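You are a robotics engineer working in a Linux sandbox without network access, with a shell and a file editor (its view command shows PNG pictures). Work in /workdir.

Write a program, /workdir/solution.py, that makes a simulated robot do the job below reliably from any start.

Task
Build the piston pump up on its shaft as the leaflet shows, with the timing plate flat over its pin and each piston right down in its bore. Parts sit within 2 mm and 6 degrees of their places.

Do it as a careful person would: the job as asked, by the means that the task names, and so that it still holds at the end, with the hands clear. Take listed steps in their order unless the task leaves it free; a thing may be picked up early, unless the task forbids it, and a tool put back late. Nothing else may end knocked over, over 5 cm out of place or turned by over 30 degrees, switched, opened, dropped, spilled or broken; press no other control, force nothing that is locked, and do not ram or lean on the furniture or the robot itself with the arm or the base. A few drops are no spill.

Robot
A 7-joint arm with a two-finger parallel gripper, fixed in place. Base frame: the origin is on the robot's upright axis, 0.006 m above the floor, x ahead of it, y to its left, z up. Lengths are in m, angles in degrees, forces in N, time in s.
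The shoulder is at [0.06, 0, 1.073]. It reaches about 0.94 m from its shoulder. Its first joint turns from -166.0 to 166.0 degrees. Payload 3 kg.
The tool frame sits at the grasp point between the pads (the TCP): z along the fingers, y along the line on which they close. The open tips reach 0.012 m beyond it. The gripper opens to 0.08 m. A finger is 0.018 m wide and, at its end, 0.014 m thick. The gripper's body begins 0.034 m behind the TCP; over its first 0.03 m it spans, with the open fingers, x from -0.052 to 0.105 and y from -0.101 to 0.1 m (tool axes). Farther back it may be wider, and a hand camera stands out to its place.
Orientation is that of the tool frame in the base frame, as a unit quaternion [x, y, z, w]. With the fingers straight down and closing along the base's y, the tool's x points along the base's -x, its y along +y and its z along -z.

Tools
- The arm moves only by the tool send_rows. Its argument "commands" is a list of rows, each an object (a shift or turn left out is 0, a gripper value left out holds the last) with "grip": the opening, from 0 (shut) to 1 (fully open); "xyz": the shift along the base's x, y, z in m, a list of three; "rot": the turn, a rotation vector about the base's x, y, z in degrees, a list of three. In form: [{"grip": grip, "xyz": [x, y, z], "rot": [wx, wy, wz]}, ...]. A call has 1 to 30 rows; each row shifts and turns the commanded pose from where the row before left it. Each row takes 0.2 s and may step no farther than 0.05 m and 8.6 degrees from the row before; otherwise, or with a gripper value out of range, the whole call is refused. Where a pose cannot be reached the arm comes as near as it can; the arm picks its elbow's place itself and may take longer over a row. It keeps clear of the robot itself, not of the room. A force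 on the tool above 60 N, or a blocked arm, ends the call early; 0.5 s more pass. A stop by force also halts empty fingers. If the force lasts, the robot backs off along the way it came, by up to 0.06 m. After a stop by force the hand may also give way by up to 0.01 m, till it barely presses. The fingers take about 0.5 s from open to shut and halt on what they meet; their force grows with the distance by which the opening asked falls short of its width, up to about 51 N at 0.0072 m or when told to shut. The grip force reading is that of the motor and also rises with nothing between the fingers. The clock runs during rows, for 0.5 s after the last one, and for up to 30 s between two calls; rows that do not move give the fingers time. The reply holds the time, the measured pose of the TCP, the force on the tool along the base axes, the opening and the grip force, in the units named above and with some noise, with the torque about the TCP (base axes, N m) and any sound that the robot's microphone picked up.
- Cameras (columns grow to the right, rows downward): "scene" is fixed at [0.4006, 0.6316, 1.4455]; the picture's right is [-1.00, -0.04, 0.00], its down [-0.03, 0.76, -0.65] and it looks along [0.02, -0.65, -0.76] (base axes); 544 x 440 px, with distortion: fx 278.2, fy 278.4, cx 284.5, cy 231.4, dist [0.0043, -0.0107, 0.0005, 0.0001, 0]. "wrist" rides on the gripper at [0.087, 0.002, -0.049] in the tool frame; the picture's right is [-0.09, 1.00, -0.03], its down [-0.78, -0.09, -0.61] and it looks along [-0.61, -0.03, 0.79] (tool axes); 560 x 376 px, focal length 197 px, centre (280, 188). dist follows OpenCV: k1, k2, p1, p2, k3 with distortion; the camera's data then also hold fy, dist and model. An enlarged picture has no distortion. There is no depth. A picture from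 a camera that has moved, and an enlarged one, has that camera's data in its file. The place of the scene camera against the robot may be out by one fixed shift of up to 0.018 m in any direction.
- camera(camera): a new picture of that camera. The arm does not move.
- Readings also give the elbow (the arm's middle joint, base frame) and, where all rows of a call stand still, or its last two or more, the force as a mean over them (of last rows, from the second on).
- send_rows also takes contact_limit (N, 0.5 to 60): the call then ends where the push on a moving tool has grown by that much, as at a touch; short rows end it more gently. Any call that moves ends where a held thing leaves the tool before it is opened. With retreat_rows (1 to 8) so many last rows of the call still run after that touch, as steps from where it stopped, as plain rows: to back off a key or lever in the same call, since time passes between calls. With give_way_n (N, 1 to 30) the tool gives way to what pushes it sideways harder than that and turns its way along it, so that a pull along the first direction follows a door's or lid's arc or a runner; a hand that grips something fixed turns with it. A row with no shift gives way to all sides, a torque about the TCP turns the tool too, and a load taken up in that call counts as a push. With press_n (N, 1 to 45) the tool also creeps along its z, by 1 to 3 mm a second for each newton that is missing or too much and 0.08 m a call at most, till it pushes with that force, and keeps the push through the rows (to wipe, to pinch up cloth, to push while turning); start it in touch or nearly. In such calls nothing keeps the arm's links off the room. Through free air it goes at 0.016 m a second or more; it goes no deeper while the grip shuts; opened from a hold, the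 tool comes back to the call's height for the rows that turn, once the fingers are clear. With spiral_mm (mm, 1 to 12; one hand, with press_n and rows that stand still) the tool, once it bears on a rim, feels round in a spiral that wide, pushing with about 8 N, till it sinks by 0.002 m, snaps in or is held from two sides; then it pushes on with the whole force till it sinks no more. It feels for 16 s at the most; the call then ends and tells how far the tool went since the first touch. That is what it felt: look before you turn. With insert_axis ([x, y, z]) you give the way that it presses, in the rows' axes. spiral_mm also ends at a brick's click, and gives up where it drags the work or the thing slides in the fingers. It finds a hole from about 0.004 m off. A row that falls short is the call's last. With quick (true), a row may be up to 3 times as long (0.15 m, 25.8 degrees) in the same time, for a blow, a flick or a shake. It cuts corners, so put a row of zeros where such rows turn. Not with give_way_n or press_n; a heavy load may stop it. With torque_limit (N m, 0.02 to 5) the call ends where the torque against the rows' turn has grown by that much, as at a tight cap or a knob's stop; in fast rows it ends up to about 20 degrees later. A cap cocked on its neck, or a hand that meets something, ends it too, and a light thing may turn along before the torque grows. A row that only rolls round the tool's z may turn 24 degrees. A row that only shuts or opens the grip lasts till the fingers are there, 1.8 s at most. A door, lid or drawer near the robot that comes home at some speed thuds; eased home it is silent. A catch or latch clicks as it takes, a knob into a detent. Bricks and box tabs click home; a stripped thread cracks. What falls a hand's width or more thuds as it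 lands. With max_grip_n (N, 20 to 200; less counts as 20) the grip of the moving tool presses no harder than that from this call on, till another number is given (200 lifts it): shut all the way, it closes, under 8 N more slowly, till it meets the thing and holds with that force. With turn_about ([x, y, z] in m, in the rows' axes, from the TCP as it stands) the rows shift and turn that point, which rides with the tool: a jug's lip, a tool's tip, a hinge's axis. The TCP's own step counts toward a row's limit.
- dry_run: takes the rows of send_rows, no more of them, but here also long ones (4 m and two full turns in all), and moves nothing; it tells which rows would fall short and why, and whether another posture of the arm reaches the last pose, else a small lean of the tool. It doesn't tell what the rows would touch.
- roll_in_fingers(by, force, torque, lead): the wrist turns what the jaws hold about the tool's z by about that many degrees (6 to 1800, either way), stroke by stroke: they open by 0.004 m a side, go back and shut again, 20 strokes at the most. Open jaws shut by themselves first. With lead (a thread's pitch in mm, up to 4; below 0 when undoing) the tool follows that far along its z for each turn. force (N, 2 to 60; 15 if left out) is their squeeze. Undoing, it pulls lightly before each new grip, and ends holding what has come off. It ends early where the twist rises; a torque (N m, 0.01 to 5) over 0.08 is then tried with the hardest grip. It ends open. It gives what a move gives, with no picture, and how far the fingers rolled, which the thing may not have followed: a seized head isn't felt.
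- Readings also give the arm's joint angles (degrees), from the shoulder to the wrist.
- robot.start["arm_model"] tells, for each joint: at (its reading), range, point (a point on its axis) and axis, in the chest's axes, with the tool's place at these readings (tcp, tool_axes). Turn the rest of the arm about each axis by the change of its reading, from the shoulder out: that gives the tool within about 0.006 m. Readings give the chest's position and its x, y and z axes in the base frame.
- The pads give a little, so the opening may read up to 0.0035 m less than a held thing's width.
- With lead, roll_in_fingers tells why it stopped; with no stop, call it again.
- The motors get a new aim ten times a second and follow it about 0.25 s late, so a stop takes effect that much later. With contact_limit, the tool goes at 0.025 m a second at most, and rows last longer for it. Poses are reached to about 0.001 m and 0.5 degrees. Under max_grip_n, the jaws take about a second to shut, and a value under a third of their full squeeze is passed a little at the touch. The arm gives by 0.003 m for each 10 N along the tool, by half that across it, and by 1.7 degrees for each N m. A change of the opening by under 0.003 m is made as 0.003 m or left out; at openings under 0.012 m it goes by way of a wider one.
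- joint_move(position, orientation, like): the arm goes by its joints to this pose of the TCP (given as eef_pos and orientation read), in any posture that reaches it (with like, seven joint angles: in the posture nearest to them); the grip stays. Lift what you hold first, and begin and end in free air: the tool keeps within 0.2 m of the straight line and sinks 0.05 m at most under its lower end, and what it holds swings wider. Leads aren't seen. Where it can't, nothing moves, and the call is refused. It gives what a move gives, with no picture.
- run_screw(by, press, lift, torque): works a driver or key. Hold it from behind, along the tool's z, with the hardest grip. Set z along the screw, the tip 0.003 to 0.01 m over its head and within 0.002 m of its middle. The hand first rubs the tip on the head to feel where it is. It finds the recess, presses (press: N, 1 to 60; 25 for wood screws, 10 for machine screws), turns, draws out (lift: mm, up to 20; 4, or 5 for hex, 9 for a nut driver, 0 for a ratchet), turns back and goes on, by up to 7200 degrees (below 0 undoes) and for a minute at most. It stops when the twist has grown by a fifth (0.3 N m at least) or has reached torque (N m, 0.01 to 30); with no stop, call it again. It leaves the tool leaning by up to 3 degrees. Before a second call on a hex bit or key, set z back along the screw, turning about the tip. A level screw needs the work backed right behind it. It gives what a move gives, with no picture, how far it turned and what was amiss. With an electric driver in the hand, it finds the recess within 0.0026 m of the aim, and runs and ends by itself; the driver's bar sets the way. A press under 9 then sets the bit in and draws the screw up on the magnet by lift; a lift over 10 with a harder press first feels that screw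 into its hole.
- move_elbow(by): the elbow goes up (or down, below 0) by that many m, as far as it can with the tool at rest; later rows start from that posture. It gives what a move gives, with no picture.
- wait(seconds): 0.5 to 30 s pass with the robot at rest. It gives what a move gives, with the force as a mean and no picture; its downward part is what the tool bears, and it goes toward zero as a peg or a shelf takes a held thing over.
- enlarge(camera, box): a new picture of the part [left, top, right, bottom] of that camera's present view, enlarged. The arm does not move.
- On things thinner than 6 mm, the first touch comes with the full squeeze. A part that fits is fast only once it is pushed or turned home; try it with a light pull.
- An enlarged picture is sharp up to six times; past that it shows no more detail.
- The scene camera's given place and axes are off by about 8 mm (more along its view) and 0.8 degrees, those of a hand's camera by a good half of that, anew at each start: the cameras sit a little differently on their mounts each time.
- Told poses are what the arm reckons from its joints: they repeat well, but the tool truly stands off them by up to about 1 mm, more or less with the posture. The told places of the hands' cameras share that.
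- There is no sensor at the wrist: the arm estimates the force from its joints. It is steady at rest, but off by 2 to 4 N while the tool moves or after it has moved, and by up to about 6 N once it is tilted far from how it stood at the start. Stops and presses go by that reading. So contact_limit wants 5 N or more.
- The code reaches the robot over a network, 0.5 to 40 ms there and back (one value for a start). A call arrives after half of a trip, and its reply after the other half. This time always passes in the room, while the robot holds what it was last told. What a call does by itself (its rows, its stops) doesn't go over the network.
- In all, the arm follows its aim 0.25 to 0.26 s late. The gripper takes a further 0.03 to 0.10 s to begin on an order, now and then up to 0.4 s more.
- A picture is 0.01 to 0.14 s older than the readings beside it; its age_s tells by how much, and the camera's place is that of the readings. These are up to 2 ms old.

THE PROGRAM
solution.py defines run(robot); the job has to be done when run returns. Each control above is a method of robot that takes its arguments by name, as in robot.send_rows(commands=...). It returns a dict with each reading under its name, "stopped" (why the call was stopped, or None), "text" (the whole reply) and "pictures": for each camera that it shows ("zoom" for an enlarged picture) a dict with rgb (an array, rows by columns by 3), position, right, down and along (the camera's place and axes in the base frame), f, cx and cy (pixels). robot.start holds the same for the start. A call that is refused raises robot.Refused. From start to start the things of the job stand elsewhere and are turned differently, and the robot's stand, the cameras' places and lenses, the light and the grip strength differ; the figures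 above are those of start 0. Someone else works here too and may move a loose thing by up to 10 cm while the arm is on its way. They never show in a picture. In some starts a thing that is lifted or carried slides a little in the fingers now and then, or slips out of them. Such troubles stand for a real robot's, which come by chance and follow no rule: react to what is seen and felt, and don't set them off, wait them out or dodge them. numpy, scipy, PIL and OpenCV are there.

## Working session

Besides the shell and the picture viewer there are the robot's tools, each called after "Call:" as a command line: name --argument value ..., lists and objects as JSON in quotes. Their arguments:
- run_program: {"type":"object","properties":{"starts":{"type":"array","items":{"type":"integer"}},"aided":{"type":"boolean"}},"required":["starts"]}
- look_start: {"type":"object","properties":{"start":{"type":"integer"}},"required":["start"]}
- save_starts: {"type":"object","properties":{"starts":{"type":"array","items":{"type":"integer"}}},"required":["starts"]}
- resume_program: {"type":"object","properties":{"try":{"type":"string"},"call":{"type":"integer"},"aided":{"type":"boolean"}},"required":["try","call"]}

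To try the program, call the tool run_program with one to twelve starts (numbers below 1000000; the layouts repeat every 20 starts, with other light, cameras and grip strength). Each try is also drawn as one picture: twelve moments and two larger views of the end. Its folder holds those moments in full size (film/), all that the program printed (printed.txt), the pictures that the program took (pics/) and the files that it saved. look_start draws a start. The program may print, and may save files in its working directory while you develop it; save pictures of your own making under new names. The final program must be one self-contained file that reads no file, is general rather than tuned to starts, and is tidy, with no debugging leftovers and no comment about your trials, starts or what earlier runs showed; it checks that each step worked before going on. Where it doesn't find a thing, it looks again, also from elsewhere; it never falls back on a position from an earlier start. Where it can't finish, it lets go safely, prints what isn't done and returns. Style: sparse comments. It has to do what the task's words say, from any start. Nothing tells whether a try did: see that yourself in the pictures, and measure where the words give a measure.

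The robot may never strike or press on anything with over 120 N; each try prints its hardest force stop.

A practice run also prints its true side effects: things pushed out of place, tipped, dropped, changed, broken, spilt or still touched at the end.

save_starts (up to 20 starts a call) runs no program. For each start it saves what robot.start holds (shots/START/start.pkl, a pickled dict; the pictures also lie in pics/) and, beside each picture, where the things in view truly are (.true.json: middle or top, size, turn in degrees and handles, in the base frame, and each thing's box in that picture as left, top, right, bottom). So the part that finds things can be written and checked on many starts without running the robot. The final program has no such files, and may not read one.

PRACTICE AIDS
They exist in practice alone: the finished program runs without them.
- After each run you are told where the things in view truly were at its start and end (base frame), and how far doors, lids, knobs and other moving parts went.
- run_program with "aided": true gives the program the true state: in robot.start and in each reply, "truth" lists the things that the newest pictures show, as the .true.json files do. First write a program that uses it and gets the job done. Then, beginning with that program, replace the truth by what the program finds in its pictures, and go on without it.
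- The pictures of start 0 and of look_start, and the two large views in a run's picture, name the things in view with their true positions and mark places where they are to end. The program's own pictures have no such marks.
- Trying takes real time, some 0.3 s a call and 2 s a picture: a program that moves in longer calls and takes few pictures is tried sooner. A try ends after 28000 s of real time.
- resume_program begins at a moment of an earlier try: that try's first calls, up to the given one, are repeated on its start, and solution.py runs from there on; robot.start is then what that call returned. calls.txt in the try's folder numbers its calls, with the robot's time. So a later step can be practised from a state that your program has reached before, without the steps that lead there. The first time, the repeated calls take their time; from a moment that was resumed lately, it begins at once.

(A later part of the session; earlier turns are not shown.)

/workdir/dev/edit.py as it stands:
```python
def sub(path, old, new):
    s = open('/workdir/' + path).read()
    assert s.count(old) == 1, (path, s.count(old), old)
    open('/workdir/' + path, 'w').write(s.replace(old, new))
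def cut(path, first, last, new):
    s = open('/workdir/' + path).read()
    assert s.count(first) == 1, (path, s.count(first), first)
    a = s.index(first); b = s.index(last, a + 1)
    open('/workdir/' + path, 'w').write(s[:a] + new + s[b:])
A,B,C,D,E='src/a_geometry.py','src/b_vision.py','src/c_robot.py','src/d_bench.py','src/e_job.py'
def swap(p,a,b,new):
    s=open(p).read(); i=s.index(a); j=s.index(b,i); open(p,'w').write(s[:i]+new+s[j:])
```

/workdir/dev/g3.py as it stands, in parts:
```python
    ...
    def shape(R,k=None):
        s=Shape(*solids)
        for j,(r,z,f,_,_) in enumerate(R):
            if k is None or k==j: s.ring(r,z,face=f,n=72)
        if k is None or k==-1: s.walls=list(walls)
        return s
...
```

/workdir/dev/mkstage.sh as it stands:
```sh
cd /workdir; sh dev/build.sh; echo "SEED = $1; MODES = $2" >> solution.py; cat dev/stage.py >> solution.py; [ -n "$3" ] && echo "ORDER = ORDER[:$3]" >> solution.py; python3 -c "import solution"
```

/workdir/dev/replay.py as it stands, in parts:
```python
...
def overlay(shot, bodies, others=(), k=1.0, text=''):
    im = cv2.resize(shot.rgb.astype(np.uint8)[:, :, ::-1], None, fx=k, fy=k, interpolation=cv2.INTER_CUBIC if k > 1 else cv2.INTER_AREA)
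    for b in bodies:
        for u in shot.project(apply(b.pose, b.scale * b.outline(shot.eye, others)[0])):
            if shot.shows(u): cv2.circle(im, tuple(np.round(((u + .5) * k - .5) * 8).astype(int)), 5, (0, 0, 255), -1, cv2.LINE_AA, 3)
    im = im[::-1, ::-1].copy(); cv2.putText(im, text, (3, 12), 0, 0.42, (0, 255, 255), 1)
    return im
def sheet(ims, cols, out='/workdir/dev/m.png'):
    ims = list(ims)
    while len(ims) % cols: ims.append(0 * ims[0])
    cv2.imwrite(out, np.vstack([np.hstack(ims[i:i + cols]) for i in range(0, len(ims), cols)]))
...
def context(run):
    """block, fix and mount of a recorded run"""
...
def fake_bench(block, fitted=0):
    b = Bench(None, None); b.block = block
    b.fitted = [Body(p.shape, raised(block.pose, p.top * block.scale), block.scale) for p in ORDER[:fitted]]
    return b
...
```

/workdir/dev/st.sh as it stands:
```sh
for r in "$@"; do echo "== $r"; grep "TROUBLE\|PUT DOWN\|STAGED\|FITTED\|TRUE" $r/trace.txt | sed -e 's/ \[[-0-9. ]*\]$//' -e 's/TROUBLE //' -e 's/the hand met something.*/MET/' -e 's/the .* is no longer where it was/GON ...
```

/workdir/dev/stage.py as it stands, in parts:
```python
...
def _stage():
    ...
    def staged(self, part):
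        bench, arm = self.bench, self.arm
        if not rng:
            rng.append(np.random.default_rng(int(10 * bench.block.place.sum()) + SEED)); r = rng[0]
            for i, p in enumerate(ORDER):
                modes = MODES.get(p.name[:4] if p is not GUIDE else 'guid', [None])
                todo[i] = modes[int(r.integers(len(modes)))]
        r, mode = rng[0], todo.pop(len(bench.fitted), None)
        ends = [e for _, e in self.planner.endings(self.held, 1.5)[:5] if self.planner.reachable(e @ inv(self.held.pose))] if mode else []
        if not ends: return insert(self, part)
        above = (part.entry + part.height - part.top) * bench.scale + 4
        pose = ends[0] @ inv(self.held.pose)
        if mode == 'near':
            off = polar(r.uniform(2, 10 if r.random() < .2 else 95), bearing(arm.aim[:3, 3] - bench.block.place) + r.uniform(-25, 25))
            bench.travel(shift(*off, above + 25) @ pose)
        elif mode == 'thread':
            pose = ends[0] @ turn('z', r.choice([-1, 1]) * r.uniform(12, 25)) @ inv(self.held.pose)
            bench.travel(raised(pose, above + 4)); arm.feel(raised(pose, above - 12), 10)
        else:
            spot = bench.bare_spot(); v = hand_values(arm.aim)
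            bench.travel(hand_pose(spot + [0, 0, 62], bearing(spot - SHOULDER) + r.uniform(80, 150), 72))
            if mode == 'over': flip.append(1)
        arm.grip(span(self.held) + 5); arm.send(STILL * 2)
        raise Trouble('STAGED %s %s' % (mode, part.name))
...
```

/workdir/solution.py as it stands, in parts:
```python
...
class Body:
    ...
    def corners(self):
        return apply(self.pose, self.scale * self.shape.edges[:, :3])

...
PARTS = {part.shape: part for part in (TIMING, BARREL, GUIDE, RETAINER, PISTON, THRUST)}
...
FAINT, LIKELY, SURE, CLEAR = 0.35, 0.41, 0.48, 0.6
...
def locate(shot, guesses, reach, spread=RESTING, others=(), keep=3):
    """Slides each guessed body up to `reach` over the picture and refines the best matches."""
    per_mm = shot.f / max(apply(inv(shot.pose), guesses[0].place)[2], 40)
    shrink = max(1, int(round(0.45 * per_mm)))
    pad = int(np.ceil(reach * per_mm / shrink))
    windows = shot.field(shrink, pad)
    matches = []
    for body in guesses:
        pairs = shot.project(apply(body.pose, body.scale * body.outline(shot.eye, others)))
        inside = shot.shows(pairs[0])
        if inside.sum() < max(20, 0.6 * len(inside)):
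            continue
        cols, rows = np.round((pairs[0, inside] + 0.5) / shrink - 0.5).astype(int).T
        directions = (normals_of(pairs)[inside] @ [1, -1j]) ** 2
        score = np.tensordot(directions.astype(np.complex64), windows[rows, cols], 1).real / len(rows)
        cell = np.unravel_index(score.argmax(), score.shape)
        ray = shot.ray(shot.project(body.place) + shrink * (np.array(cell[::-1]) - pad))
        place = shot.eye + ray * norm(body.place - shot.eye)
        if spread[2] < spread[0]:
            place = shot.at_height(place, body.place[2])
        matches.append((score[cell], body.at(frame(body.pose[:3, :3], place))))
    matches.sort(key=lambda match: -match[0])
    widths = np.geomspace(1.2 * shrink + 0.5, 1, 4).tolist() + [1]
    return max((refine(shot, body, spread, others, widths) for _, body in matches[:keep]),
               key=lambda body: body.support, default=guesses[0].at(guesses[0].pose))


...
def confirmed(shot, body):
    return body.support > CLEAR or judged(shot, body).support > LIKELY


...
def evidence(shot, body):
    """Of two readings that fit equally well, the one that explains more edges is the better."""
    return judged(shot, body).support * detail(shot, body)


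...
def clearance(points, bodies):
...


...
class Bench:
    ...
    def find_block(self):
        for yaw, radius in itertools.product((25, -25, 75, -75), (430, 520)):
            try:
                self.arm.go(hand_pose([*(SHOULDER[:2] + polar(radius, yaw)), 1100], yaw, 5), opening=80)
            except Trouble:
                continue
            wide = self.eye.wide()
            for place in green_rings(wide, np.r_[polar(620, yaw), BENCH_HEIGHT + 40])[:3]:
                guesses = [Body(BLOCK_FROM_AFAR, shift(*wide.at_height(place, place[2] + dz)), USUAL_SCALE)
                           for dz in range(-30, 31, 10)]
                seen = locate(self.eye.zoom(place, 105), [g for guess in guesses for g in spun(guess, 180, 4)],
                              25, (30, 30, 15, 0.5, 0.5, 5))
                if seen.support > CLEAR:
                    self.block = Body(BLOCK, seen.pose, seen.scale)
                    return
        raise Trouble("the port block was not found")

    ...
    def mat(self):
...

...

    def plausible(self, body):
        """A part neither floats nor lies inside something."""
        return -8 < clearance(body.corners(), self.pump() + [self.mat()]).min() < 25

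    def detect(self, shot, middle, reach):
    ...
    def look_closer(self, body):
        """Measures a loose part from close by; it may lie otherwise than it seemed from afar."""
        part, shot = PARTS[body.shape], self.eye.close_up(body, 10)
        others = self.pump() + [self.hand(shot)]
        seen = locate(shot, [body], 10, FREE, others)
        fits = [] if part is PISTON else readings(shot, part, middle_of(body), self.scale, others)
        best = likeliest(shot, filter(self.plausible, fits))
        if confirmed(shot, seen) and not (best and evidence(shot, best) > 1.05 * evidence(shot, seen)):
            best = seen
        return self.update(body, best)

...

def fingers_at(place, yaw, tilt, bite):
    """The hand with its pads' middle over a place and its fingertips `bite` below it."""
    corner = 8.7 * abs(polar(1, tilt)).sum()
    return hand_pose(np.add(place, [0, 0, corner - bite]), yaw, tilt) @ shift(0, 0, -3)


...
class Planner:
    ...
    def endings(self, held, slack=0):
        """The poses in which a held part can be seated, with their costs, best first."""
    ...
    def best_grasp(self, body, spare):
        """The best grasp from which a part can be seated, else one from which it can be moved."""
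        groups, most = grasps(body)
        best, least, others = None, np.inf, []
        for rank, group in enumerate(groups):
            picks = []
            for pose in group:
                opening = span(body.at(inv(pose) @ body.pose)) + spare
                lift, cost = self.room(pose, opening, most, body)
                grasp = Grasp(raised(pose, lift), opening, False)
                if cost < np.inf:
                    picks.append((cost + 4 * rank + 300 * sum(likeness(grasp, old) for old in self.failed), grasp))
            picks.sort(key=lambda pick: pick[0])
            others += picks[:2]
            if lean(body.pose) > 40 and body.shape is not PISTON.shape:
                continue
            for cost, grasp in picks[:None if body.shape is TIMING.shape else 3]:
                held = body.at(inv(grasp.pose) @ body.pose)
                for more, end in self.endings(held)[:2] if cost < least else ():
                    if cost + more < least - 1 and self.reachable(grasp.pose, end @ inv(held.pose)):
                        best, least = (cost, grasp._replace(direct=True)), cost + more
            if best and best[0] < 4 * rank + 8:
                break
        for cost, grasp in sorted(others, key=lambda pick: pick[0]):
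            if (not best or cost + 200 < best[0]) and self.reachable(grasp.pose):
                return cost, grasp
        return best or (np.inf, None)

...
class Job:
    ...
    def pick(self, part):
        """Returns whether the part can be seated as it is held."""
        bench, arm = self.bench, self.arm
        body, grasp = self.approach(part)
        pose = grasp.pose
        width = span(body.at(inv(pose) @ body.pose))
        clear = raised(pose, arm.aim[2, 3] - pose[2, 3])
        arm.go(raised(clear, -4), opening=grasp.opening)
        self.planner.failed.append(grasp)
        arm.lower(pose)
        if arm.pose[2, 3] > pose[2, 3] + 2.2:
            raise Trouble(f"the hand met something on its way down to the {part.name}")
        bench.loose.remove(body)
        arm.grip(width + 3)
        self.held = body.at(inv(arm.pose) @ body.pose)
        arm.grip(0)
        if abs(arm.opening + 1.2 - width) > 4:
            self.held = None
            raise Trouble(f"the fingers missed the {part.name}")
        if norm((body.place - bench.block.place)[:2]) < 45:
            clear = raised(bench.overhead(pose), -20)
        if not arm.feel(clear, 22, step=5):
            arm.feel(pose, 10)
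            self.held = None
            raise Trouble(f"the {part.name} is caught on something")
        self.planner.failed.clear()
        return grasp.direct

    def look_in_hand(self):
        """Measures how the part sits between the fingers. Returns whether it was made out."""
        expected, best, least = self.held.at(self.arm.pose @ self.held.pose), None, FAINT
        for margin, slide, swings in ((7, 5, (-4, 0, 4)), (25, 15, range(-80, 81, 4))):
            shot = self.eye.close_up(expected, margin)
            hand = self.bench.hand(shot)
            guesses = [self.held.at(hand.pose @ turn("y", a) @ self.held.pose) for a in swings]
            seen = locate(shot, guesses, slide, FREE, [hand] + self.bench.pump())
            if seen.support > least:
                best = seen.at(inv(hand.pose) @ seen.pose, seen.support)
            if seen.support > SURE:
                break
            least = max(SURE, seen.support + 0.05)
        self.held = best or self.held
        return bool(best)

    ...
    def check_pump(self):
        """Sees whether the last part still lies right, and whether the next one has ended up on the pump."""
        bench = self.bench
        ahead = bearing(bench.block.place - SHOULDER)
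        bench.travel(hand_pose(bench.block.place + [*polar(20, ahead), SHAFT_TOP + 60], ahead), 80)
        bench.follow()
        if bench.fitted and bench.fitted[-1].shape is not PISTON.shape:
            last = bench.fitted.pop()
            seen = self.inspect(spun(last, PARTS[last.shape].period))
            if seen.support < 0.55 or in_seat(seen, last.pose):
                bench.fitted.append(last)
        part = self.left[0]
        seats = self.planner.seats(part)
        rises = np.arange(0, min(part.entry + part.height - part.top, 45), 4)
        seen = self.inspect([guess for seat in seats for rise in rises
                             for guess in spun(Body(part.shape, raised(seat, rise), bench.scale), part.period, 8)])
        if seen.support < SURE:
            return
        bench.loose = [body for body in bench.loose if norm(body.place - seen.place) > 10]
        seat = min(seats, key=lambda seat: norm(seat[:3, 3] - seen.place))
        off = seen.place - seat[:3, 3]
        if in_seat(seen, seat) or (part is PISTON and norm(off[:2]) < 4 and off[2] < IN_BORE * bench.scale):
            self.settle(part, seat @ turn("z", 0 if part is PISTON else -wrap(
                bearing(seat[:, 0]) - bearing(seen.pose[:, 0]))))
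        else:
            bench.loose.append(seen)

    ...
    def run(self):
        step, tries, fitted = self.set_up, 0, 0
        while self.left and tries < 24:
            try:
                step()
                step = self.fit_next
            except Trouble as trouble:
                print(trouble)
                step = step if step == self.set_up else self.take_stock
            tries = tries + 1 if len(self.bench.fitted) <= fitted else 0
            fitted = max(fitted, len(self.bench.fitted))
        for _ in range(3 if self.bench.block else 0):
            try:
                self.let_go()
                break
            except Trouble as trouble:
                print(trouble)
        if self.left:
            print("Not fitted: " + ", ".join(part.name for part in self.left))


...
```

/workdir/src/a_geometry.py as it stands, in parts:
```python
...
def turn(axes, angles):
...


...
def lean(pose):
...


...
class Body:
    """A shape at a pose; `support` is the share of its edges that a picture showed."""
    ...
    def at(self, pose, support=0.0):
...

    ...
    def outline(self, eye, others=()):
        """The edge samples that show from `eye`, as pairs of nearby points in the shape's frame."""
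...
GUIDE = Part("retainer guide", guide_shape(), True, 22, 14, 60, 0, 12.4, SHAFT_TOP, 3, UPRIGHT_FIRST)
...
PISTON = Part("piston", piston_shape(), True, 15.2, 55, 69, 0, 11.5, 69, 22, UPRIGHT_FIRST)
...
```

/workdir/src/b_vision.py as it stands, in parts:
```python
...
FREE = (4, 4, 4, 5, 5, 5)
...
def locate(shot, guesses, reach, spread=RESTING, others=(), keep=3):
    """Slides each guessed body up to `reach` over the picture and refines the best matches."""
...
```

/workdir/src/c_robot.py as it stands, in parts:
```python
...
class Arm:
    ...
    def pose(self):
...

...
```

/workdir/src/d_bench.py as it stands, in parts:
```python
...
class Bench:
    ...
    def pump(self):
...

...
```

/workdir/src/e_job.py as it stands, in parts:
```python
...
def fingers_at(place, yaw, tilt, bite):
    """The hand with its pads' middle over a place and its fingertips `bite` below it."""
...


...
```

```bash
cd /workdir && for s in 64 65 67 69; do echo == $s; grep -B3 -A2 "sup 0.00" runs/028_start$s/trace.txt | cut -c1-130| head -14; done; echo == 66; grep -B8 -A22 "push 14" runs/028_start66/trace.txt | cut -c1-140; grep -c "inspect pist.*sup 0.00" runs/024_*/trace.txt | tr '\n' ' '
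```

```text
== 64
#139   in hand pist [-0.22 -0.08 -0.06 -1.13  0.79  0.1 ] sup 0.75 w 13.4
#144   feel6 TOUCH [-0.15 -0.19 24.27] [-0.4, 2.3, 1.1]
#164   push -0.03 (4, 52) 24
#166   inspect pist [ 0.46 -0.04 -0.13 -0.37  0.72 -0.38] sup 0.00
#168   inspect pist [ 0.25 -0.11 -0.08  0.05  0.6  -0.03] sup 0.82
#168 FITTED 5
== 65
#165   follow [ 0.04  0.03 -0.  ] sup 1.00 [0.26 0.27] -1.0 sup 0.68
#166   in hand pist [-0.41 -0.02  0.34  0.04  0.07  0.  ] sup 0.74 w 13.0
#169   feel13 ok [ 0.41 -0.04 -0.28] [-0.1, -0.3, 2.1]
#171   in hand pist [0. 0. 0. 0. 0. 0.] sup 0.00 w 13.0
#176   feel6 ok [ 0.42 -0.19  0.18] [-0.1, 1.1, 1.1]
#180   push -0.02 (4, 52) 10
== 67
#208   in hand pist [-0.74 -0.06  0.39 -1.09  0.21 -0.57] sup 0.72 w 13.1
#214   feel6 ok [ 0.65 -0.18  2.7 ] [-1.7, 0.2, 3.6]
#219   push 0.2 (4, 52) 13
#221   inspect pist [ 0.6  -0.43  0.21 -0.43  0.74 -0.45] sup 0.00
#223   inspect pist [ 0.51  0.04  0.24 -0.06  0.66 -0.27] sup 0.78
#223 FITTED 7
== 69
#140   in hand pist [ 0.04 -0.03 -0.09 -0.27  0.04 -0.02] sup 0.70 w 14.1
#146   feel6 TOUCH [-0.03  0.07  8.36] [-1.3, -0.9, 0.9]
#157   push 0.06 (4, 52) 18
#159   inspect pist [ 0.7   0.07  0.   -0.16  0.07  0.23] sup 0.00
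#161   inspect pist [ 0.61  0.4  -0.28 -0.08  0.29 -0.08] sup 0.80
#161 FITTED 5
== 66
#198   feel22 ok [-0.25 -0.01 -0.55] [-0.3, -2.0, -0.2]
#201   follow [-0.03  0.03  0.03] sup 1.00 [0.13 0.85] 0.1 sup 0.69
#202   in hand pist [-0.22  0.1   0.16  0.35  0.62 -0.06] sup 0.74 w 13.4
#205   feel13 ok [ 0.25 -0.33  1.98] [0.5, -1.0, 6.5]
#207   in hand pist [ -0.86   1.29   2.3   -0.88 -15.65  -0.11] sup 0.50 w 13.4
#209   follow [ 0.31  0.   -0.  ] sup 1.00 [-0.09  0.62] -0.9 sup 0.67
#210   in hand pist [-0.85 -1.33 -1.21  0.07 11.79  2.21] sup 0.55 w 13.4
#212   feel13 TOUCH [ 0.3   0.59 40.19] [-0.3, 0.3, 3.5]
#222   push 14.88 (0, 30) 35
#223   in hand pist [ 1.39  0.   -1.27 -0.1   4.51 -0.05] sup 0.71 w 13.4
#225   follow [-0.17 -0.18  0.02] sup 1.00 [0.69 0.25] -1.4 sup 0.68
#226   in hand pist [ 0.17 -0.   -0.09 -0.02  0.21 -0.04] sup 0.71 w 13.4
#229   feel13 ok [-0.71 -0.06  1.28] [-1.3, -0.7, 5.3]
#231   in hand pist [0. 0. 0. 0. 0. 0.] sup 0.00 w 13.4
#236   feel6 TOUCH [-0.23 -0.54  2.37] [1.5, 0.0, 1.0]
#242   push 0.17 (4, 52) 14
#244   inspect pist [-0.19  0.12 -0.37  0.53  0.72 -0.02] sup 0.84
#244 FITTED 7
#249 APPROACH pist(695,-35,797 l0 0.68) [695. -35. 798.  39.   0.   0.] 29 True
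#251   feel6 ok [ 0.41 -0.08  0.14] [-0.4, -0.9, 0.8]
#254   feel22 ok [ 0.11 -0.08  0.02] [1.1, -0.5, -0.9]
#257   follow [ 0.05  0.15 -0.03] sup 1.00 [0.83 0.17] -2.4 sup 0.68
#258   in hand pist [-0.44 -0.2  -0.04 -0.69  0.42 -5.07] sup 0.72 w 13.7
#260   feel13 ok [-0.3   0.01  1.97] [-0.3, -1.5, 6.4]
#261   in hand pist [-1.15 -0.04  0.55 -0.04 -0.66 -0.22] sup 0.66 w 13.7
#267   feel6 TOUCH [ 0.62 -0.15 13.38] [1.1, -1.6, 1.9]
#278   push -0.02 (4, 52) 15
#280   inspect pist [-0.18 -0.7  -0.1   0.26  0.42 -0.14] sup 0.85
#280 FITTED 8
#285 APPROACH pist(710,98,797 l0 0.72) [711.  98. 798.  90.   0.   0.] 29 True
#287   feel6 ok [ 0.29 -0.1   0.37] [0.0, -1.1, 1.8]
runs/024_start52/trace.txt:0 runs/024_start53/trace.txt:0 runs/024_start54/trace.txt:0 runs/024_start55/trace.txt:1 runs/024_start56/trace.txt:0 runs/024_start57/trace.txt:0 runs/024_start58/trace.txt:1 runs/024_start59/trace.txt:0 runs/024_start60/trace.txt:1 runs/024_start61/trace.txt:0 runs/024_start62/trace.txt:0 runs/024_start63/trace.txt:0 
```

```bash
cd /workdir && cat dev/show.py; cat > /tmp/s.py <<'EOF'
exec(open('/workdir/dev/replay.py').read())
ims=[]
for run,calls in (('028_start66',(202,206,207,210,223,230)),('028_start65',(170,)),('028_start64',(166,)),('028_start67',(221,))):
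    log,block,shot,hand=context(run)
    for i in calls: ims.append(overlay(shot(i),[],k=0.75,text='%s #%d'%(run[-2:],i)))
sheet(ims,3)
EOF
python3 /tmp/s.py
```

```text
exec(open('/workdir/dev/replay.py').read())
cols=int(sys.argv[1]); k=float(sys.argv[2]); ims=[]
for a in sys.argv[3:]:
    if not a.isdigit(): run='/workdir/runs/'+a; log=load(run); continue
    im=picture(run,log,int(a))['rgb'][::-1,::-1,::-1]
    im=cv2.resize(im,(int(560*k),int(376*k)),interpolation=cv2.INTER_AREA); cv2.putText(im,run[-10:]+' #'+a,(3,12),0,0.42,(0,255,255),1); ims.append(im)
sheet(ims,cols)
```

View /workdir/dev/m.png

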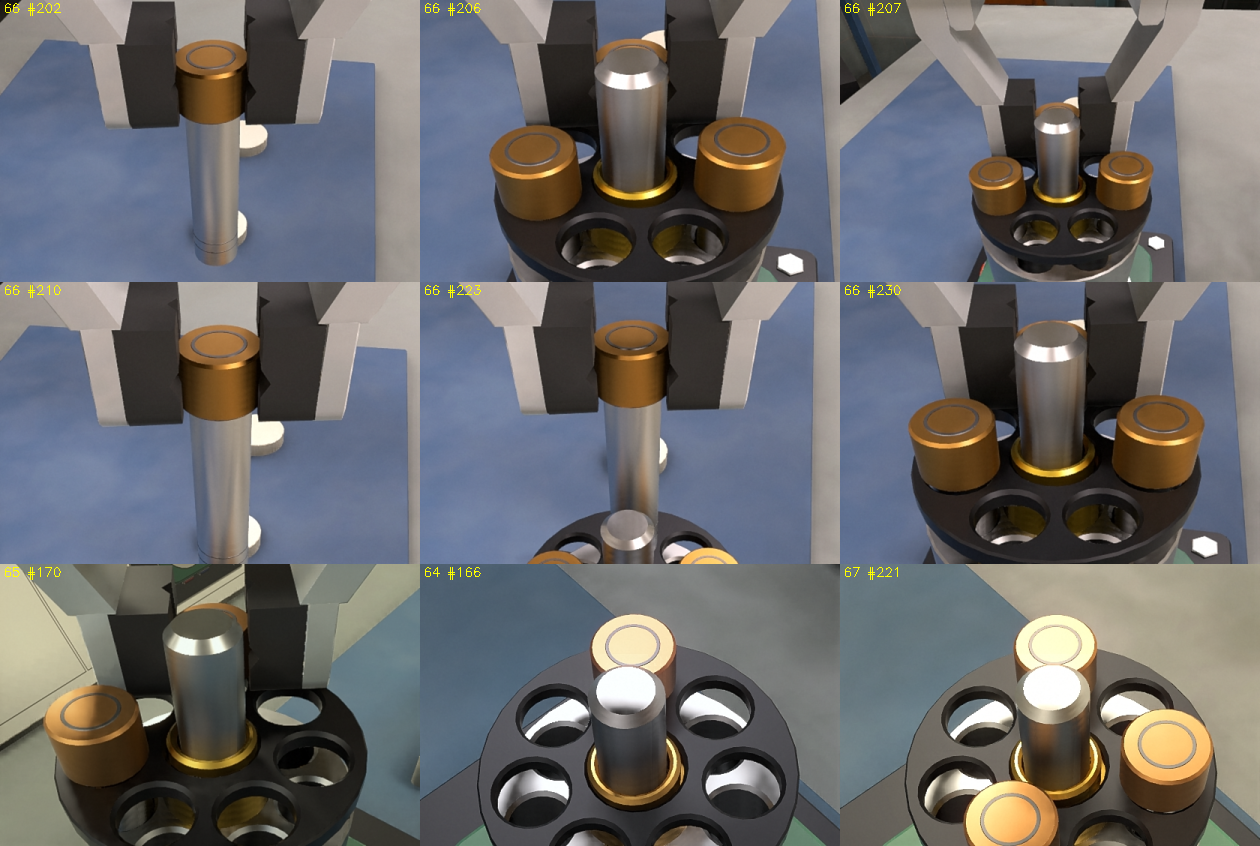

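```bash
cd /workdir && cat > /tmp/s.py <<'EOF'
exec(open('/workdir/dev/replay.py').read())
import re
for run,calls in (('028_start66',(202,206,207,210,223,230,261)),('028_start65',(170,)),('028_start64',(139,))):
    log,block,shot,hand=context(run); bench=fake_bench(block,4)
    for i in calls:
        s=shot(i); h=hand(i)
        held=Body(PISTON.shape, inv(fingers_at((0,0,0),0,0,11.5*block.scale)), block.scale)
        seen=locate(s,[held.at(h.pose@turn('y',a)@held.pose) for a in (-4,0,4)],5,FREE,[h]+bench.pump())
        print(run,i,'%.2f'%seen.support, round(lean(seen.pose),1), held.at(h.pose@held.pose).outline(s.eye,[h]+bench.pump()).shape[1])
for run in ('028_start66','028_start64'):
    log,block,shot,hand=context(run)
    for m in re.finditer(r'#(\d+)   in hand guid',open('/workdir/runs/'+run+'/trace.txt').read()):
        i=int(m[1]); s=shot(i); h=hand(i); bench=fake_bench(block,2)
        held=Body(GUIDE.shape, inv(fingers_at((0,0,0),0,0,12.4*block.scale)), block.scale)
        print('guide',i,held.at(h.pose@held.pose).outline(s.eye,[h]+bench.pump()).shape[1])
EOF
python3 /tmp/s.py
```

```text
028_start66 202 0.73 0.8 150
028_start66 206 0.38 0.3 29
028_start66 207 0.75 1.5 29
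028_start66 210 0.73 0.2 150
028_start66 223 0.69 4.9 131
028_start66 230 0.00 5.0 12
028_start66 261 0.69 0.5 98
028_start65 170 0.49 2.4 14
028_start64 139 0.74 1.2 109
guide 96 149
guide 99 133
guide 96 162
guide 99 143
```

```bash
cd /workdir && cat > /tmp/e.py <<'EOF'
exec(open('/workdir/dev/edit.py').read())
sub(B, "if inside.sum() < max(20, 0.6 * len(inside)):", "if inside.sum() < max(40, 0.6 * len(inside)):")
sub(E, '''            if seen.support > SURE:
                break
            least''', '''            if seen.support > CLEAR:
                break
            least''')
EOF
python3 /tmp/e.py; cp -r src dev/src_028
python3 - <<'EOF'
s=open('/workdir/dev/stage.py').read()
s=s.replace("            if mode == 'over': flip.append(1)\n","")
open('/workdir/dev/stage.py','w').write(s)
EOF
sh dev/mkstage.sh 1 "{'timi':['near'],'barr':['side'],'guid':['near','side'],'reta':['near']}" 4; sed -i 's/tries < 24/tries < 12/' solution.py
```

```text
(no output)
```

Call:
run_program --starts '[14,42,44,53]' --aided true

```text
start 14: the program ran to its end; ended at 931 s after 658 calls; force stops 0; side effects: none; picture: runs/029_start14/film.png
truly, at the start (base frame, m): timing plate middle [0.515, 0.369, 0.758], turned -15.0 degrees; piston barrel middle [0.345, 0.444, 0.767], turned 13.0 degrees; retainer guide middle [0.473, 0.212, 0.755], turned 47.0 degrees; retainer plate middle [0.461, 0.446, 0.757], turned -44.0 degrees; thrust plate middle [0.734, -0.06, 0.759], turned 31.0 degrees; slipper piston middle [0.674, 0.15, 0.774], turned -55.0 degrees; slipper piston middle [0.699, 0.114, 0.774], turned -55.0 degrees; slipper piston middle [0.723, 0.079, 0.774], turned -55.0 degrees; slipper piston middle [0.772, 0.02, 0.774], turned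 -60.0 degrees; slipper piston middle [0.583, 0.036, 0.774], turned -171.0 degrees; slipper piston middle [0.635, 0.027, 0.774], turned 113.0 degrees; slipper piston middle [0.66, -0.009, 0.774], turned 128.0 degrees
truly, at the end (base frame, m): timing plate middle [0.551, 0.116, 0.751], turned -126.0 degrees; piston barrel middle [0.437, 0.267, 0.767], turned 138.0 degrees; retainer plate middle [0.55, 0.116, 0.756], turned -152.0 degrees; thrust plate middle [0.734, -0.06, 0.759], turned 31.0 degrees; slipper piston middle [0.674, 0.15, 0.774], turned -55.0 degrees; slipper piston middle [0.699, 0.114, 0.774], turned -55.0 degrees; slipper piston middle [0.723, 0.079, 0.774], turned -55.0 degrees; slipper piston middle [0.772, 0.02, 0.774], turned -60.0 degrees; slipper piston middle [0.583, 0.036, 0.774], turned -171.0 degrees; slipper piston middle [0.635, 0.027, 0.774], turned 113.0 degrees; slipper piston middle [0.66, -0.009, 0.774], turned 128.0 degrees; port block middle [0.621, 0.262, 0.806], turned -55.0 degrees; piston pump board middle [0.554, 0.215, 0.754], turned -55.0 degrees; leaflet middle [0.889, 0.354, 0.873], turned -54.0 degrees
Not fitted: retainer plate

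start 42: the program ran to its end; ended at 786 s after 520 calls; force stops 0; side effects: none; picture: runs/029_start42/film.png
truly, at the start (base frame, m): timing plate middle [0.377, 0.541, 0.75], turned 1.0 degrees; piston barrel middle [0.443, 0.388, 0.759], turned -25.0 degrees; retainer guide middle [0.275, 0.436, 0.746], turned -79.0 degrees; retainer plate middle [0.299, 0.603, 0.749], turned -28.0 degrees; thrust plate middle [0.734, 0.194, 0.751], turned -10.0 degrees; slipper piston middle [0.606, 0.364, 0.766], turned -39.0 degrees; slipper piston middle [0.641, 0.335, 0.766], turned -39.0 degrees; slipper piston middle [0.714, 0.343, 0.766], turned -159.0 degrees; slipper piston middle [0.666, 0.245, 0.766], turned -44.0 degrees; slipper piston middle [0.567, 0.255, 0.766], turned 169.0 degrees; slipper piston middle [0.582, 0.209, 0.766], turned 178.0 degrees; slipper piston middle [0.636, 0.17, 0.766], turned 85.0 degrees
truly, at the end (base frame, m): timing plate middle [0.518, 0.464, 0.784], turned 141.0 degrees; piston barrel middle [0.321, 0.409, 0.759], turned 159.0 degrees; retainer guide middle [0.322, 0.409, 0.786], turned 126.0 degrees; retainer plate middle [0.519, 0.464, 0.789], turned 115.0 degrees; thrust plate middle [0.734, 0.194, 0.751], turned -10.0 degrees; slipper piston middle [0.606, 0.364, 0.766], turned -39.0 degrees; slipper piston middle [0.641, 0.335, 0.766], turned -39.0 degrees; slipper piston middle [0.714, 0.343, 0.766], turned -159.0 degrees; slipper piston middle [0.666, 0.244, 0.766], turned -44.0 degrees; slipper piston middle [0.567, 0.255, 0.766], turned 169.0 degrees; slipper piston middle [0.582, 0.209, 0.766], turned 178.0 degrees; slipper piston middle [0.636, 0.17, 0.766], turned 85.0 degrees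; port block middle [0.518, 0.463, 0.8], turned -39.0 degrees; piston pump board middle [0.464, 0.395, 0.745], turned -39.0 degrees; leaflet middle [0.699, 0.667, 0.864], turned -26.0 degrees
Not fitted: retainer plate

start 44: the program ran to its end; ended at 379 s after 268 calls; force stops 0; side effects: pp valve was dropped, not set down; picture: runs/029_start44/film.png
truly, at the start (base frame, m): timing plate middle [0.365, 0.571, 0.766], turned 5.0 degrees; piston barrel middle [0.308, 0.385, 0.775], turned 62.0 degrees; retainer guide middle [0.241, 0.595, 0.762], turned 56.0 degrees; retainer plate middle [0.286, 0.626, 0.765], turned -24.0 degrees; thrust plate middle [0.741, 0.25, 0.767], turned -86.0 degrees; slipper piston middle [0.597, 0.415, 0.782], turned -35.0 degrees; slipper piston middle [0.633, 0.39, 0.782], turned -35.0 degrees; slipper piston middle [0.669, 0.364, 0.782], turned -35.0 degrees; slipper piston middle [0.737, 0.35, 0.782], turned 43.0 degrees; slipper piston middle [0.52, 0.265, 0.782], turned 1.0 degrees; slipper piston middle [0.593, 0.263, 0.782], turned -152.0 degrees; slipper piston middle [0.648, 0.199, 0.782], turned 71.0 degrees; piston pump board middle [0.458, 0.436, 0.761], turned -35.0 degrees; port block middle [0.506, 0.505, 0.815], turned -35.0 degrees
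truly, at the end (base frame, m): timing plate middle [0.506, 0.505, 0.799], turned -35.0 degrees; piston barrel middle [0.506, 0.505, 0.821], turned 68.0 degrees; retainer guide middle [0.506, 0.505, 0.847], turned 97.0 degrees; retainer plate middle [0.506, 0.505, 0.85], turned 42.0 degrees; thrust plate middle [0.741, 0.25, 0.767], turned -86.0 degrees; slipper piston middle [0.597, 0.415, 0.782], turned -35.0 degrees; slipper piston middle [0.633, 0.39, 0.782], turned -35.0 degrees; slipper piston middle [0.669, 0.364, 0.782], turned -35.0 degrees; slipper piston middle [0.737, 0.35, 0.782], turned 43.0 degrees; slipper piston middle [0.52, 0.265, 0.782], turned 1.0 degrees; slipper piston middle [0.593, 0.263, 0.782], turned -152.0 degrees; slipper piston middle [0.648, 0.199, 0.782], turned 71.0 degrees; port block middle [0.506, 0.505, 0.815], turned -35.0 degrees; piston pump board middle [0.458, 0.436, 0.761], turned -35.0 degrees; leaflet middle [0.635, 0.702, 0.881], turned -43.0 degrees

start 53: the program ran to its end; ended at 759 s after 505 calls; force stops 0; side effects: none; picture: runs/029_start53/film.png
truly, at the start (base frame, m): timing plate middle [0.543, 0.442, 0.763], turned -13.0 degrees; piston barrel middle [0.41, 0.351, 0.772], turned 139.0 degrees; retainer guide middle [0.551, 0.239, 0.759], turned -90.0 degrees; retainer plate middle [0.485, 0.52, 0.762], turned -42.0 degrees; thrust plate middle [0.791, 0.015, 0.764], turned -53.0 degrees; slipper piston middle [0.717, 0.219, 0.779], turned -53.0 degrees; slipper piston middle [0.743, 0.183, 0.779], turned -53.0 degrees; slipper piston middle [0.739, 0.137, 0.779], turned 44.0 degrees; slipper piston middle [0.746, 0.106, 0.779], turned 112.0 degrees; slipper piston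 middle [0.581, 0.102, 0.779], turned 151.0 degrees; slipper piston middle [0.648, 0.086, 0.779], turned 55.0 degrees; slipper piston middle [0.7, -0.024, 0.779], turned -15.0 degrees; piston pump board middle [0.59, 0.283, 0.758], turned -53.0 degrees; port block middle [0.658, 0.334, 0.812], turned -53.0 degrees
truly, at the end (base frame, m): timing plate middle [0.658, 0.334, 0.796], turned -53.0 degrees; piston barrel middle [0.465, 0.356, 0.772], turned -114.0 degrees; retainer guide middle [0.546, 0.3, 0.763], turned 126.0 degrees; retainer plate middle [0.658, 0.334, 0.801], turned 165.0 degrees; thrust plate middle [0.791, 0.015, 0.764], turned -53.0 degrees; slipper piston middle [0.717, 0.219, 0.779], turned -53.0 degrees; slipper piston middle [0.743, 0.183, 0.779], turned -53.0 degrees; slipper piston middle [0.739, 0.137, 0.779], turned 44.0 degrees; slipper piston middle [0.746, 0.106, 0.779], turned 112.0 degrees; slipper piston middle [0.581, 0.102, 0.779], turned 151.0 degrees; slipper piston middle [0.648, 0.086, 0.779], turned 55.0 degrees; slipper piston middle [0.7, -0.024, 0.779], turned -15.0 degrees; port block middle [0.658, 0.334, 0.812], turned -53.0 degrees; piston pump board middle [0.59, 0.283, 0.758], turned -53.0 degrees; leaflet middle [0.831, 0.454, 0.877], turned -56.0 degrees
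Not fitted: retainer plate
```

```bash
cd /workdir && W=420 sh dev/st.sh runs/029_*; echo; for s in 42 53; do echo == $s; sed -n '/STAGED near retainer plate/,$p' runs/029_start$s/trace.txt | grep -v "feel6\|feel22" | head -24 | cut -c1-130; done
```

```text
== runs/029_start14

#54 STAGED near timing plate;  TRUE plate(t0 b[-163 69 -39]); F1; #88 GONE;  TRUE barrel(t0 b[-237 -179 -22]); 
#112 STAGED side barrel;  TRUE barrel(t90 b[-150 -141 -14]); #192 GONE; #212 put; F2; 
#268 STAGED side retainer guide;  TRUE guide(t90 b[-154 -144 -31]); #293 GONE; #317 GONE; #338 put; F3; 
#392 STAGED near retainer plate;  TRUE plate(t172 b[-189 -62 -36]); #414 the retainer plate can't be made out in the fingers; #416 put; #471 the retainer plate is not in its seat;  TRUE plate(t180 b[-1 -0 8]); #546 GONE;  TRUE plate(t180 b[-0 -0 8]); #597 the retainer plate is not in its seat;  TRUE plate(t180 b[0 1 8]); #631 the retainer plate can't be made out in the fingers; #633 put;  TRUE plate(t178 b[-1 0 99]) 
== runs/029_start42

#54 STAGED near timing plate;  TRUE plate(t160 b[-93 -39 -29]); #90 stopped in row 3: the held thing left the tool; the commanded pose is now the measured one;  TRUE plate(t161 b[-96 -43 -30]); F1; 
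#150 STAGED side barrel;  TRUE barrel(t90 b[-122 -115 -14]); #180 put; #203 GONE;  TRUE barrel(t0 b[ -97 -162 -22]); F2; 
#246 STAGED side retainer guide;  TRUE guide(t90 b[ 69 -143 -31]); #268 put; F3; 
#317 STAGED near retainer plate;  TRUE plate(t0 b[-209 28 -40]); #350 the retainer plate is not in its seat;  TRUE plate(t0 b[-209 27 -40]); #371 the retainer plate can't be made out in the fingers; #373 put; #421 the retainer plate is not in its seat;  TRUE plate(t0 b[-0 1 8]); #430 GONE; #512 NOWAY;  TRUE plate(t0 b[0 1 8]); 
== runs/029_start44

#54 STAGED near timing plate; F1;  TRUE barrel(t0 b[ -97 -220 -21]); #77 stopped in row 5: the held thing left the tool; the commanded pose is now the measured one;  TRUE barrel(t0 b[-101 -216 -21]); #94 stopped in row 4: the held thing left the tool; the commanded pose is now the measured one;  TRUE barrel(t0 b[ -98 -209 -21]); F2; 
#138 STAGED near retainer guide;  TRUE guide(t0 b[-59 -24 -18]); #158 the fingers missed the retainer guide;  TRUE guide(t0 b[-58 -24 -18]); F3; 
#207 STAGED near retainer plate;  TRUE plate(t180 b[-114 39 -40]); #240 the retainer plate is not in its seat; F4; 
== runs/029_start53

#54 STAGED near timing plate;  TRUE plate(t0 b[-211 -27 -39]); F1; 
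#103 STAGED side barrel;  TRUE barrel(t90 b[-131 -142 -14]); #132 put; F2; 
#187 STAGED side retainer guide;  TRUE guide(t90 b[-130 -143 -31]); #201 GONE;  TRUE guide(t90 b[ -82 -111 -31]); #218 put; F3; 
#280 STAGED near retainer plate;  TRUE plate(t12 b[-117 81 -42]); #302 the retainer plate can't be made out in the fingers; #304 put; #353 the retainer plate can't be made out in the fingers; #355 put;  TRUE plate(t1 b[ -2 -0 100]) plate(t1 b[ -1 -1 159]) plate(t40 b[ -9 -201 167]) plate(t5 b[ 64 -146 20]) plate(t5 b[ 65 -145 -36]) plate(t0 b[ 65 -145 -40]); #399 the retainer plate is not in its seat;  TRUE plate(t0 

== 42
#317 TROUBLE STAGED near retainer plate [475. 487. 898. 103.   0.   0.]
#322   follow [ 0.25 -0.35 -0.  ] sup 1.00 [ 0.06 -0.14] 0.1 sup 0.76
#323   inspect guid [ 0.17  0.31 -0.38  0.14  0.03 -1.58] sup 0.75
#324   inspect reta [  0.92   0.71 -14.52   0.21  -0.27  -0.04] sup 0.52
   TRUE  plate(373,614,741 t0 b[-209.   28.  -40.])
#329 APPROACH reta(518,464,825 l0 0.71) [518. 465. 829.  90.  -0.  -0.] 71 True
#337   follow [-0.02  0.18  0.05] sup 1.00 [ 0.06 -0.14] 0.1 sup 0.76
#339   in hand reta [ 0.28 -0.04 -0.68  0.02 -0.08 -3.36] sup 0.35 w 55.2
#341   feel13 ok [-0.38  1.14  0.75] [0.1, 5.2, -2.1]
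#343   in hand reta [ 0.44 -0.09 -0.19 -0.06 -0.15  0.11] sup 0.49 w 55.2
#346   inspect reta [ 1.32 -3.3  -0.98  6.2  -9.58 -2.33] sup 0.19
#348   inspect reta [-0.94 -0.29 -5.05 14.35 -1.72  0.76] sup 0.19
#350   inspect reta [ -1.04   1.17 -10.66  11.38   7.    -0.98] sup 0.24
#350 TROUBLE the retainer plate is not in its seat [519. 463. 901. 135.   0.   0.]
#354   follow [ 0.06  0.06 -0.02] sup 1.00 [-0.05 -0.04] 0.2 sup 0.77
#355   inspect guid [ 0.39  0.05 -0.25  0.14  0.07  1.63] sup 0.76
#356   inspect reta [  0.63   0.59 -14.27   0.33  -0.21   0.  ] sup 0.53
   TRUE  plate(373,614,741 t0 b[-209.   27.  -40.])
#361 APPROACH reta(518,465,825 l1 0.57) [518. 466. 828.  90.  -0.  -0.] 71 True
#369   follow [-0.07  0.18  0.04] sup 1.00 [-0.05 -0.04] 0.2 sup 0.77
#371   in hand reta [0. 0. 0. 0. 0. 0.] sup 0.00 w 55.2
#371 TROUBLE the retainer plate can't be made out in the fingers [518. 464. 885.  91.  -1.  -1.]
#373 PUT DOWN
#377   in hand reta [0. 0. 0. 0. 0. 0.] sup 0.00 w 55.2
== 53
#280 TROUBLE STAGED near retainer plate [630. 391. 911.  63.   0.  -0.]
#285   follow [-0.29 -0.43  0.  ] sup 1.00 [-0.01 -0.36] 0.1 sup 0.76
#286   inspect guid [ 0.44 -0.1  -0.43 -0.04  0.13  0.08] sup 0.75
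#287   inspect reta [  1.     0.14 -14.27   0.25  -0.93  -0.05] sup 0.54
   TRUE  plate(653,472,752 t12 b[-117.   81.  -42.])
#292 APPROACH reta(659,335,836 l0 0.55) [659. 336. 839.  75.  -0.  -1.] 69 True
#300   follow [0.01 0.17 0.01] sup 1.00 [-0.01 -0.36] 0.1 sup 0.76
#302   in hand reta [0. 0. 0. 0. 0. 0.] sup 0.00 w 54.0
#302 TROUBLE the retainer plate can't be made out in the fingers [658. 334. 894.  74.  -1.  -2.]
#304 PUT DOWN
#305    heard: thud
#308   in hand reta [ 0.51 -0.02 -0.47  0.8  -1.03  1.42] sup 0.50 w 54.0
#319 scan 
#321   follow [ 0.09 -0.22 -0.02] sup 1.00 [-0.01 -0.36] 0.1 sup 0.76
#322   inspect guid [-0.6  -3.14 -3.43  3.32 -3.61 -2.02] sup 0.11
#323   inspect reta [-4.58  0.92  2.05  6.26  8.2  33.52] sup 0.13
#331 scan reta(652,473,754 l12 0.70)
   TRUE  plate(653,472,752 t12 b[-117.   81.  -42.])
#338 scan reta(653,472,753 l12 0.77)
#343 APPROACH reta(653,472,754 l12 0.73) [653. 473. 762.  39. -18.   0.] 69 True
#351   follow [ 0.09  0.02 -0.03] sup 1.00 [-0.01 -0.36] 0.1 sup 0.76
#353   in hand reta [0. 0. 0. 0. 0. 0.] sup 0.00 w 54.3
#353 TROUBLE the retainer plate can't be made out in the fingers [657. 333. 899.  62. -30.   0.]
#355 PUT DOWN
```

```bash
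cd /workdir && sed -n '/FITTED 1/,/FITTED 2/p' runs/029_start44/trace.txt | cut -c1-150 | head -24; echo; sed -n '/STAGED near retainer guide/,/FITTED 3/p' runs/029_start44/trace.txt | cut -c1-150 | head -16; echo;  sed -n '/STAGED near retainer plate/,/FITTED 4/p' runs/029_start44/trace.txt | cut -c1-150 | tail -14; echo;  sed -n '/STAGED near timing/,/FITTED 1/p' runs/029_start42/trace.txt | cut -c1-150 | head -16; sed -n '/STAGED near retainer plate/,$p' runs/029_start14/trace.txt | cut -c1-150 | head -8
```

```text
#61 FITTED 1
   TRUE barrel(308,385,775 t0 b[ -97. -220.  -21.])
#66 APPROACH barr(307,385,793 l0 0.80) [308. 386. 795. 101.  -0.   0.] 68 True
#68   feel6 ok [-0.37  0.23 -0.2 ] [-1.8, 1.4, 1.3]
#71   feel22 ok [ 0.13  0.03 -0.59] [-2.9, 0.6, -6.2]
#77 TROUBLE stopped in row 5: the held thing left the tool; the commanded pose is now the measured one [315. 384. 959.  97.   1.  -0.]
   TRUE barrel(307,390,775 t0 b[-101. -216.  -21.])
#87 APPROACH barr(306,390,793 l0 0.81) [306. 390. 795.  99.  -0.   0.] 68 True
#89   feel6 ok [ 0.39 -0.19 -0.58] [-0.1, 3.4, 1.9]
#92   feel22 ok [-0.11 -0.09 -0.25] [-0.4, 1.0, -4.7]
#94 TROUBLE stopped in row 4: the held thing left the tool; the commanded pose is now the measured one [310. 393. 928.  99.   0.  -0.]
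   TRUE barrel(314,394,775 t0 b[ -98. -209.  -21.])
#104 APPROACH barr(313,393,793 l0 0.80) [313. 394. 795.  96.  -0.   0.] 68 True
#106   feel6 ok [-0.24  0.53 -0.19] [-2.9, 2.7, -0.3]
#109   feel22 ok [-0.44  0.33  0.23] [-1.1, -0.1, -5.1]
#112   follow [-0.21 -0.   -0.04] sup 1.00
#113   in hand barr [ 0.05  0.08 -0.35  0.12  0.15  0.05] sup 0.74 w 53.3
#116   feel13 ok [ 0.5   0.28 -0.24] [-0.2, 0.0, -3.8]
#117   in hand barr [ 0.11  0.01 -0.08  0.04  0.29  0.13] sup 0.74 w 53.3
#120   inspect barr [ 0.35  0.17 -0.23  0.05  0.1  -0.06] sup 0.82
#120 FITTED 2

#138 TROUBLE STAGED near retainer guide [447. 518. 917.  99.  -0.   0.]
#143   follow [ 0.12 -0.24  0.03] sup 1.00 [0.12 0.24] -0.1 sup 0.79
#144   inspect barr [ 0.06  0.08 -0.13  0.02  0.05 -0.01] sup 0.79
#145   inspect guid [-2.08  0.54 -5.87 13.71  0.71 -3.45] sup 0.00
   TRUE  guide(446,518,778 t0 b[-59. -24. -18.])
#154 APPROACH guid(446,517,784 l0 0.80) [446. 518. 795. -26. -15.   0.] 35 True
#156   feel6 ok [-0.37  0.05 -0.16] [-1.2, 0.3, 1.0]
#158 TROUBLE the fingers missed the retainer guide [445. 518. 794. -26. -15.   0.]
#162   follow [ 0.15  0.14 -0.01] sup 1.00 [0.1  0.23] -0.1 sup 0.78
#163   inspect barr [ 0.02  0.1  -0.12  0.    0.01  0.02] sup 0.78
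#164   inspect guid [-1.37  1.35 -7.13 14.56 -0.99 -7.59] sup 0.00
   TRUE  guide(447,518,778 t0 b[-58. -24. -18.])
#174 APPROACH guid(446,517,784 l0 0.85) [444. 519. 790. 141.  45.   0.] 35 True
#176   feel6 ok [ 0.53 -0.33  0.04] [2.0, 1.1, -1.2]
#179   feel22 ok [ 0.03 -0.33  0.26] [2.0, 1.7, -1.3]
#182   follow [-0.11 -0.02  0.03] sup 1.00 [0.2 0.3] 0.0 sup 0.74

#240 TROUBLE the retainer plate is not in its seat [506. 505. 911. 138.  -0.  -0.]
#244   follow [-0.01 -0.19  0.03] sup 1.00 [-0.03 -0.01] 0.1 sup 0.73
#245   inspect guid [ 0.43  0.8  -0.39  0.1   0.05  3.72] sup 0.79
#246   inspect reta [  0.34   0.59 -11.58   5.02   1.37  51.73] sup 0.36
   TRUE  plate(437,598,757 t180 b[-114.   39.  -40.])
#251 APPROACH reta(436,598,759 l0 0.78) [437. 598. 768.  97.   0.  -0.] 69 True
#253   feel6 ok [-0.34 -0.13  0.54] [0.6, 0.7, 2.1]
#256   feel22 ok [ 0.26 -0.03 -0.42] [-2.3, 1.1, -2.9]
#259   follow [-0.02  0.15 -0.03] sup 1.00 [0.11 0.3 ] 0.1 sup 0.76
#260   in hand reta [ 0.21  0.23 -0.11  0.05 -0.04 -0.01] sup 0.69 w 53.3
#262   feel13 ok [-0.13  0.07 -0.18] [-0.3, 1.8, 1.1]
#263   in hand reta [-0.04  0.01  0.04  0.01 -0.09  0.02] sup 0.70 w 53.3
#266   inspect reta [-0.36  0.03 -0.07 -0.09  0.1  -0.01] sup 0.75
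#266 FITTED 4

#54 TROUBLE STAGED near timing plate [433. 483. 903. 141.  45.  -0.]
#59   follow [ 0.14 -0.05  0.  ] sup 1.00
#60   inspect timi [  1.28  -2.53  38.83   6.08  -0.61 174.55] sup 0.00
#67 scan 
#73 scan timi(421,491,754 l20 0.81)
   TRUE  plate(422,491,752 t160 b[-93. -39. -29.])
#79 scan timi(421,491,754 l20 0.81)
#83 APPROACH timi(421,491,754 l19 0.82) [422. 493. 766. -15.  22.  -8.] 71 True
#85   feel6 ok [-0.54 -0.22 -0.43] [-0.5, 2.6, 0.3]
#88   feel22 ok [-0.34  0.38  0.06] [-0.2, 2.2, -0.4]
#90 TROUBLE stopped in row 3: the held thing left the tool; the commanded pose is now the measured one [421. 493. 889. -16.  22.  -8.]
#95   follow [ 0.01 -0.01 -0.01] sup 1.00
#96   inspect timi [  -2.17   -6.09   19.42  -15.99    4.88 -170.3 ] sup 0.00
#103 scan timi(416,490,753 l18 0.78)
   TRUE  plate(417,489,751 t161 b[-96. -43. -30.])
#109 scan timi(416,490,753 l18 0.78)
#392 TROUBLE STAGED near retainer plate [593. 348. 899.  86.  -0.  -0.]
#397   follow [-0.28 -0.09  0.04] sup 1.00 [-0.07  0.01] -0.1 sup 0.63
#398   inspect guid [ 0.53 -0.1  -0.52  0.23 -0.32 -6.13] sup 0.55
#399   inspect reta [  1.15   0.48 -14.26   0.08  -0.64  -0.06] sup 0.49
   TRUE  plate(473,373,754 t172 b[-189.  -62.  -36.])
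#404 APPROACH reta(622,264,828 l1 0.54) [622. 264. 832.  73.  -0.  -1.] 67 True
#406   feel6 ok [-0.41  0.65 -0.36] [-0.8, -0.8, 0.9]
#409   feel22 ok [-0.21 -0.35 -0.3 ] [0.1, -0.9, -6.6]
```

```bash
cd /workdir && cat runs/02[2348]_*/trace.txt | grep APPROACH | sed -E 's/.*APPROACH (....)\(.*\[ *([-0-9.]+) +([-0-9.]+) +([-0-9.]+) +([-0-9.]+) +([-0-9.]+) +([-0-9.]+)\].*/\1 \6/; s/-0\./0./' | sort | uniq -c; cat > /tmp/e.py <<'EOF'
exec(open('/workdir/dev/edit.py').read())
sub(D, '''    def plausible(self, body):
        """A part neither floats nor lies inside something."""
        return -8 < clearance(body.corners(), self.pump() + [self.mat()]).min() < 25
''', '''    def mistaken(self, body):
        """Whether a sighting is really of a fitted part: it lies in that one's place, or under its own seat."""
        local = self.block.local(body.corners())
        sunk = norm(local.mean(0)[:2]) < 25 and local[:, 2].max() < PARTS[body.shape].top - 3
        return sunk or any(other.shape is body.shape and norm(other.place - body.place) < 8 for other in self.fitted)

    def plausible(self, body):
        """A part neither floats nor lies inside something."""
        solids = [self.mat()] + ([] if body.shape is PISTON.shape else self.pump())
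        return (not self.mistaken(body) and clearance(body.corners(), solids).min() > -8
                and clearance(body.corners(), solids + self.pump()).min() < 25)
''')
sub(D, '''        if confirmed(shot, seen) and not (best and evidence(shot, best) > 1.05 * evidence(shot, seen)):
            best = seen
''', '''        bettered = best and evidence(shot, best) > 1.05 * evidence(shot, seen)
        if confirmed(shot, seen) and self.plausible(seen) and not bettered:
            best = seen
''')
sub(E, "        if seen.support < SURE:\n            return\n", "        if seen.support < SURE or bench.mistaken(seen):\n            return\n")
sub(E, "if abs(arm.opening + 1.2 - width) > 4:", "if abs(arm.opening + 1.2 - width) > min(6, width / 2):")
sub(E, '''def fingers_at(place, yaw, tilt, bite):''', '''def edge_on(held):
    """Whether the camera sees too little of a held disc's face to measure it."""
    return PARTS[held.shape] not in (PISTON, GUIDE) and held.pose[0, 2] < -0.2


def fingers_at(place, yaw, tilt, bite):''')
sub(E, "for more, end in self.endings(held)[:2] if cost < least else ():", "for more, end in self.endings(held)[:2] if cost < least and not edge_on(held) else ():")
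EOF
python3 /tmp/e.py; sh dev/mkstage.sh 1 "{'guid':['near'],'reta':['near']}" 4; sed -i 's/tries < 24/tries < 12/' solution.py
```

```text
     36 barr 0.
     37 guid 0.
      1 pist -15.
      1 pist -20.
    225 pist 0.
     16 pist 15.
      5 pist 30.
     35 reta 0.
     27 thru 0.
      6 thru 15.
      2 thru 30.
     37 timi 45.
```

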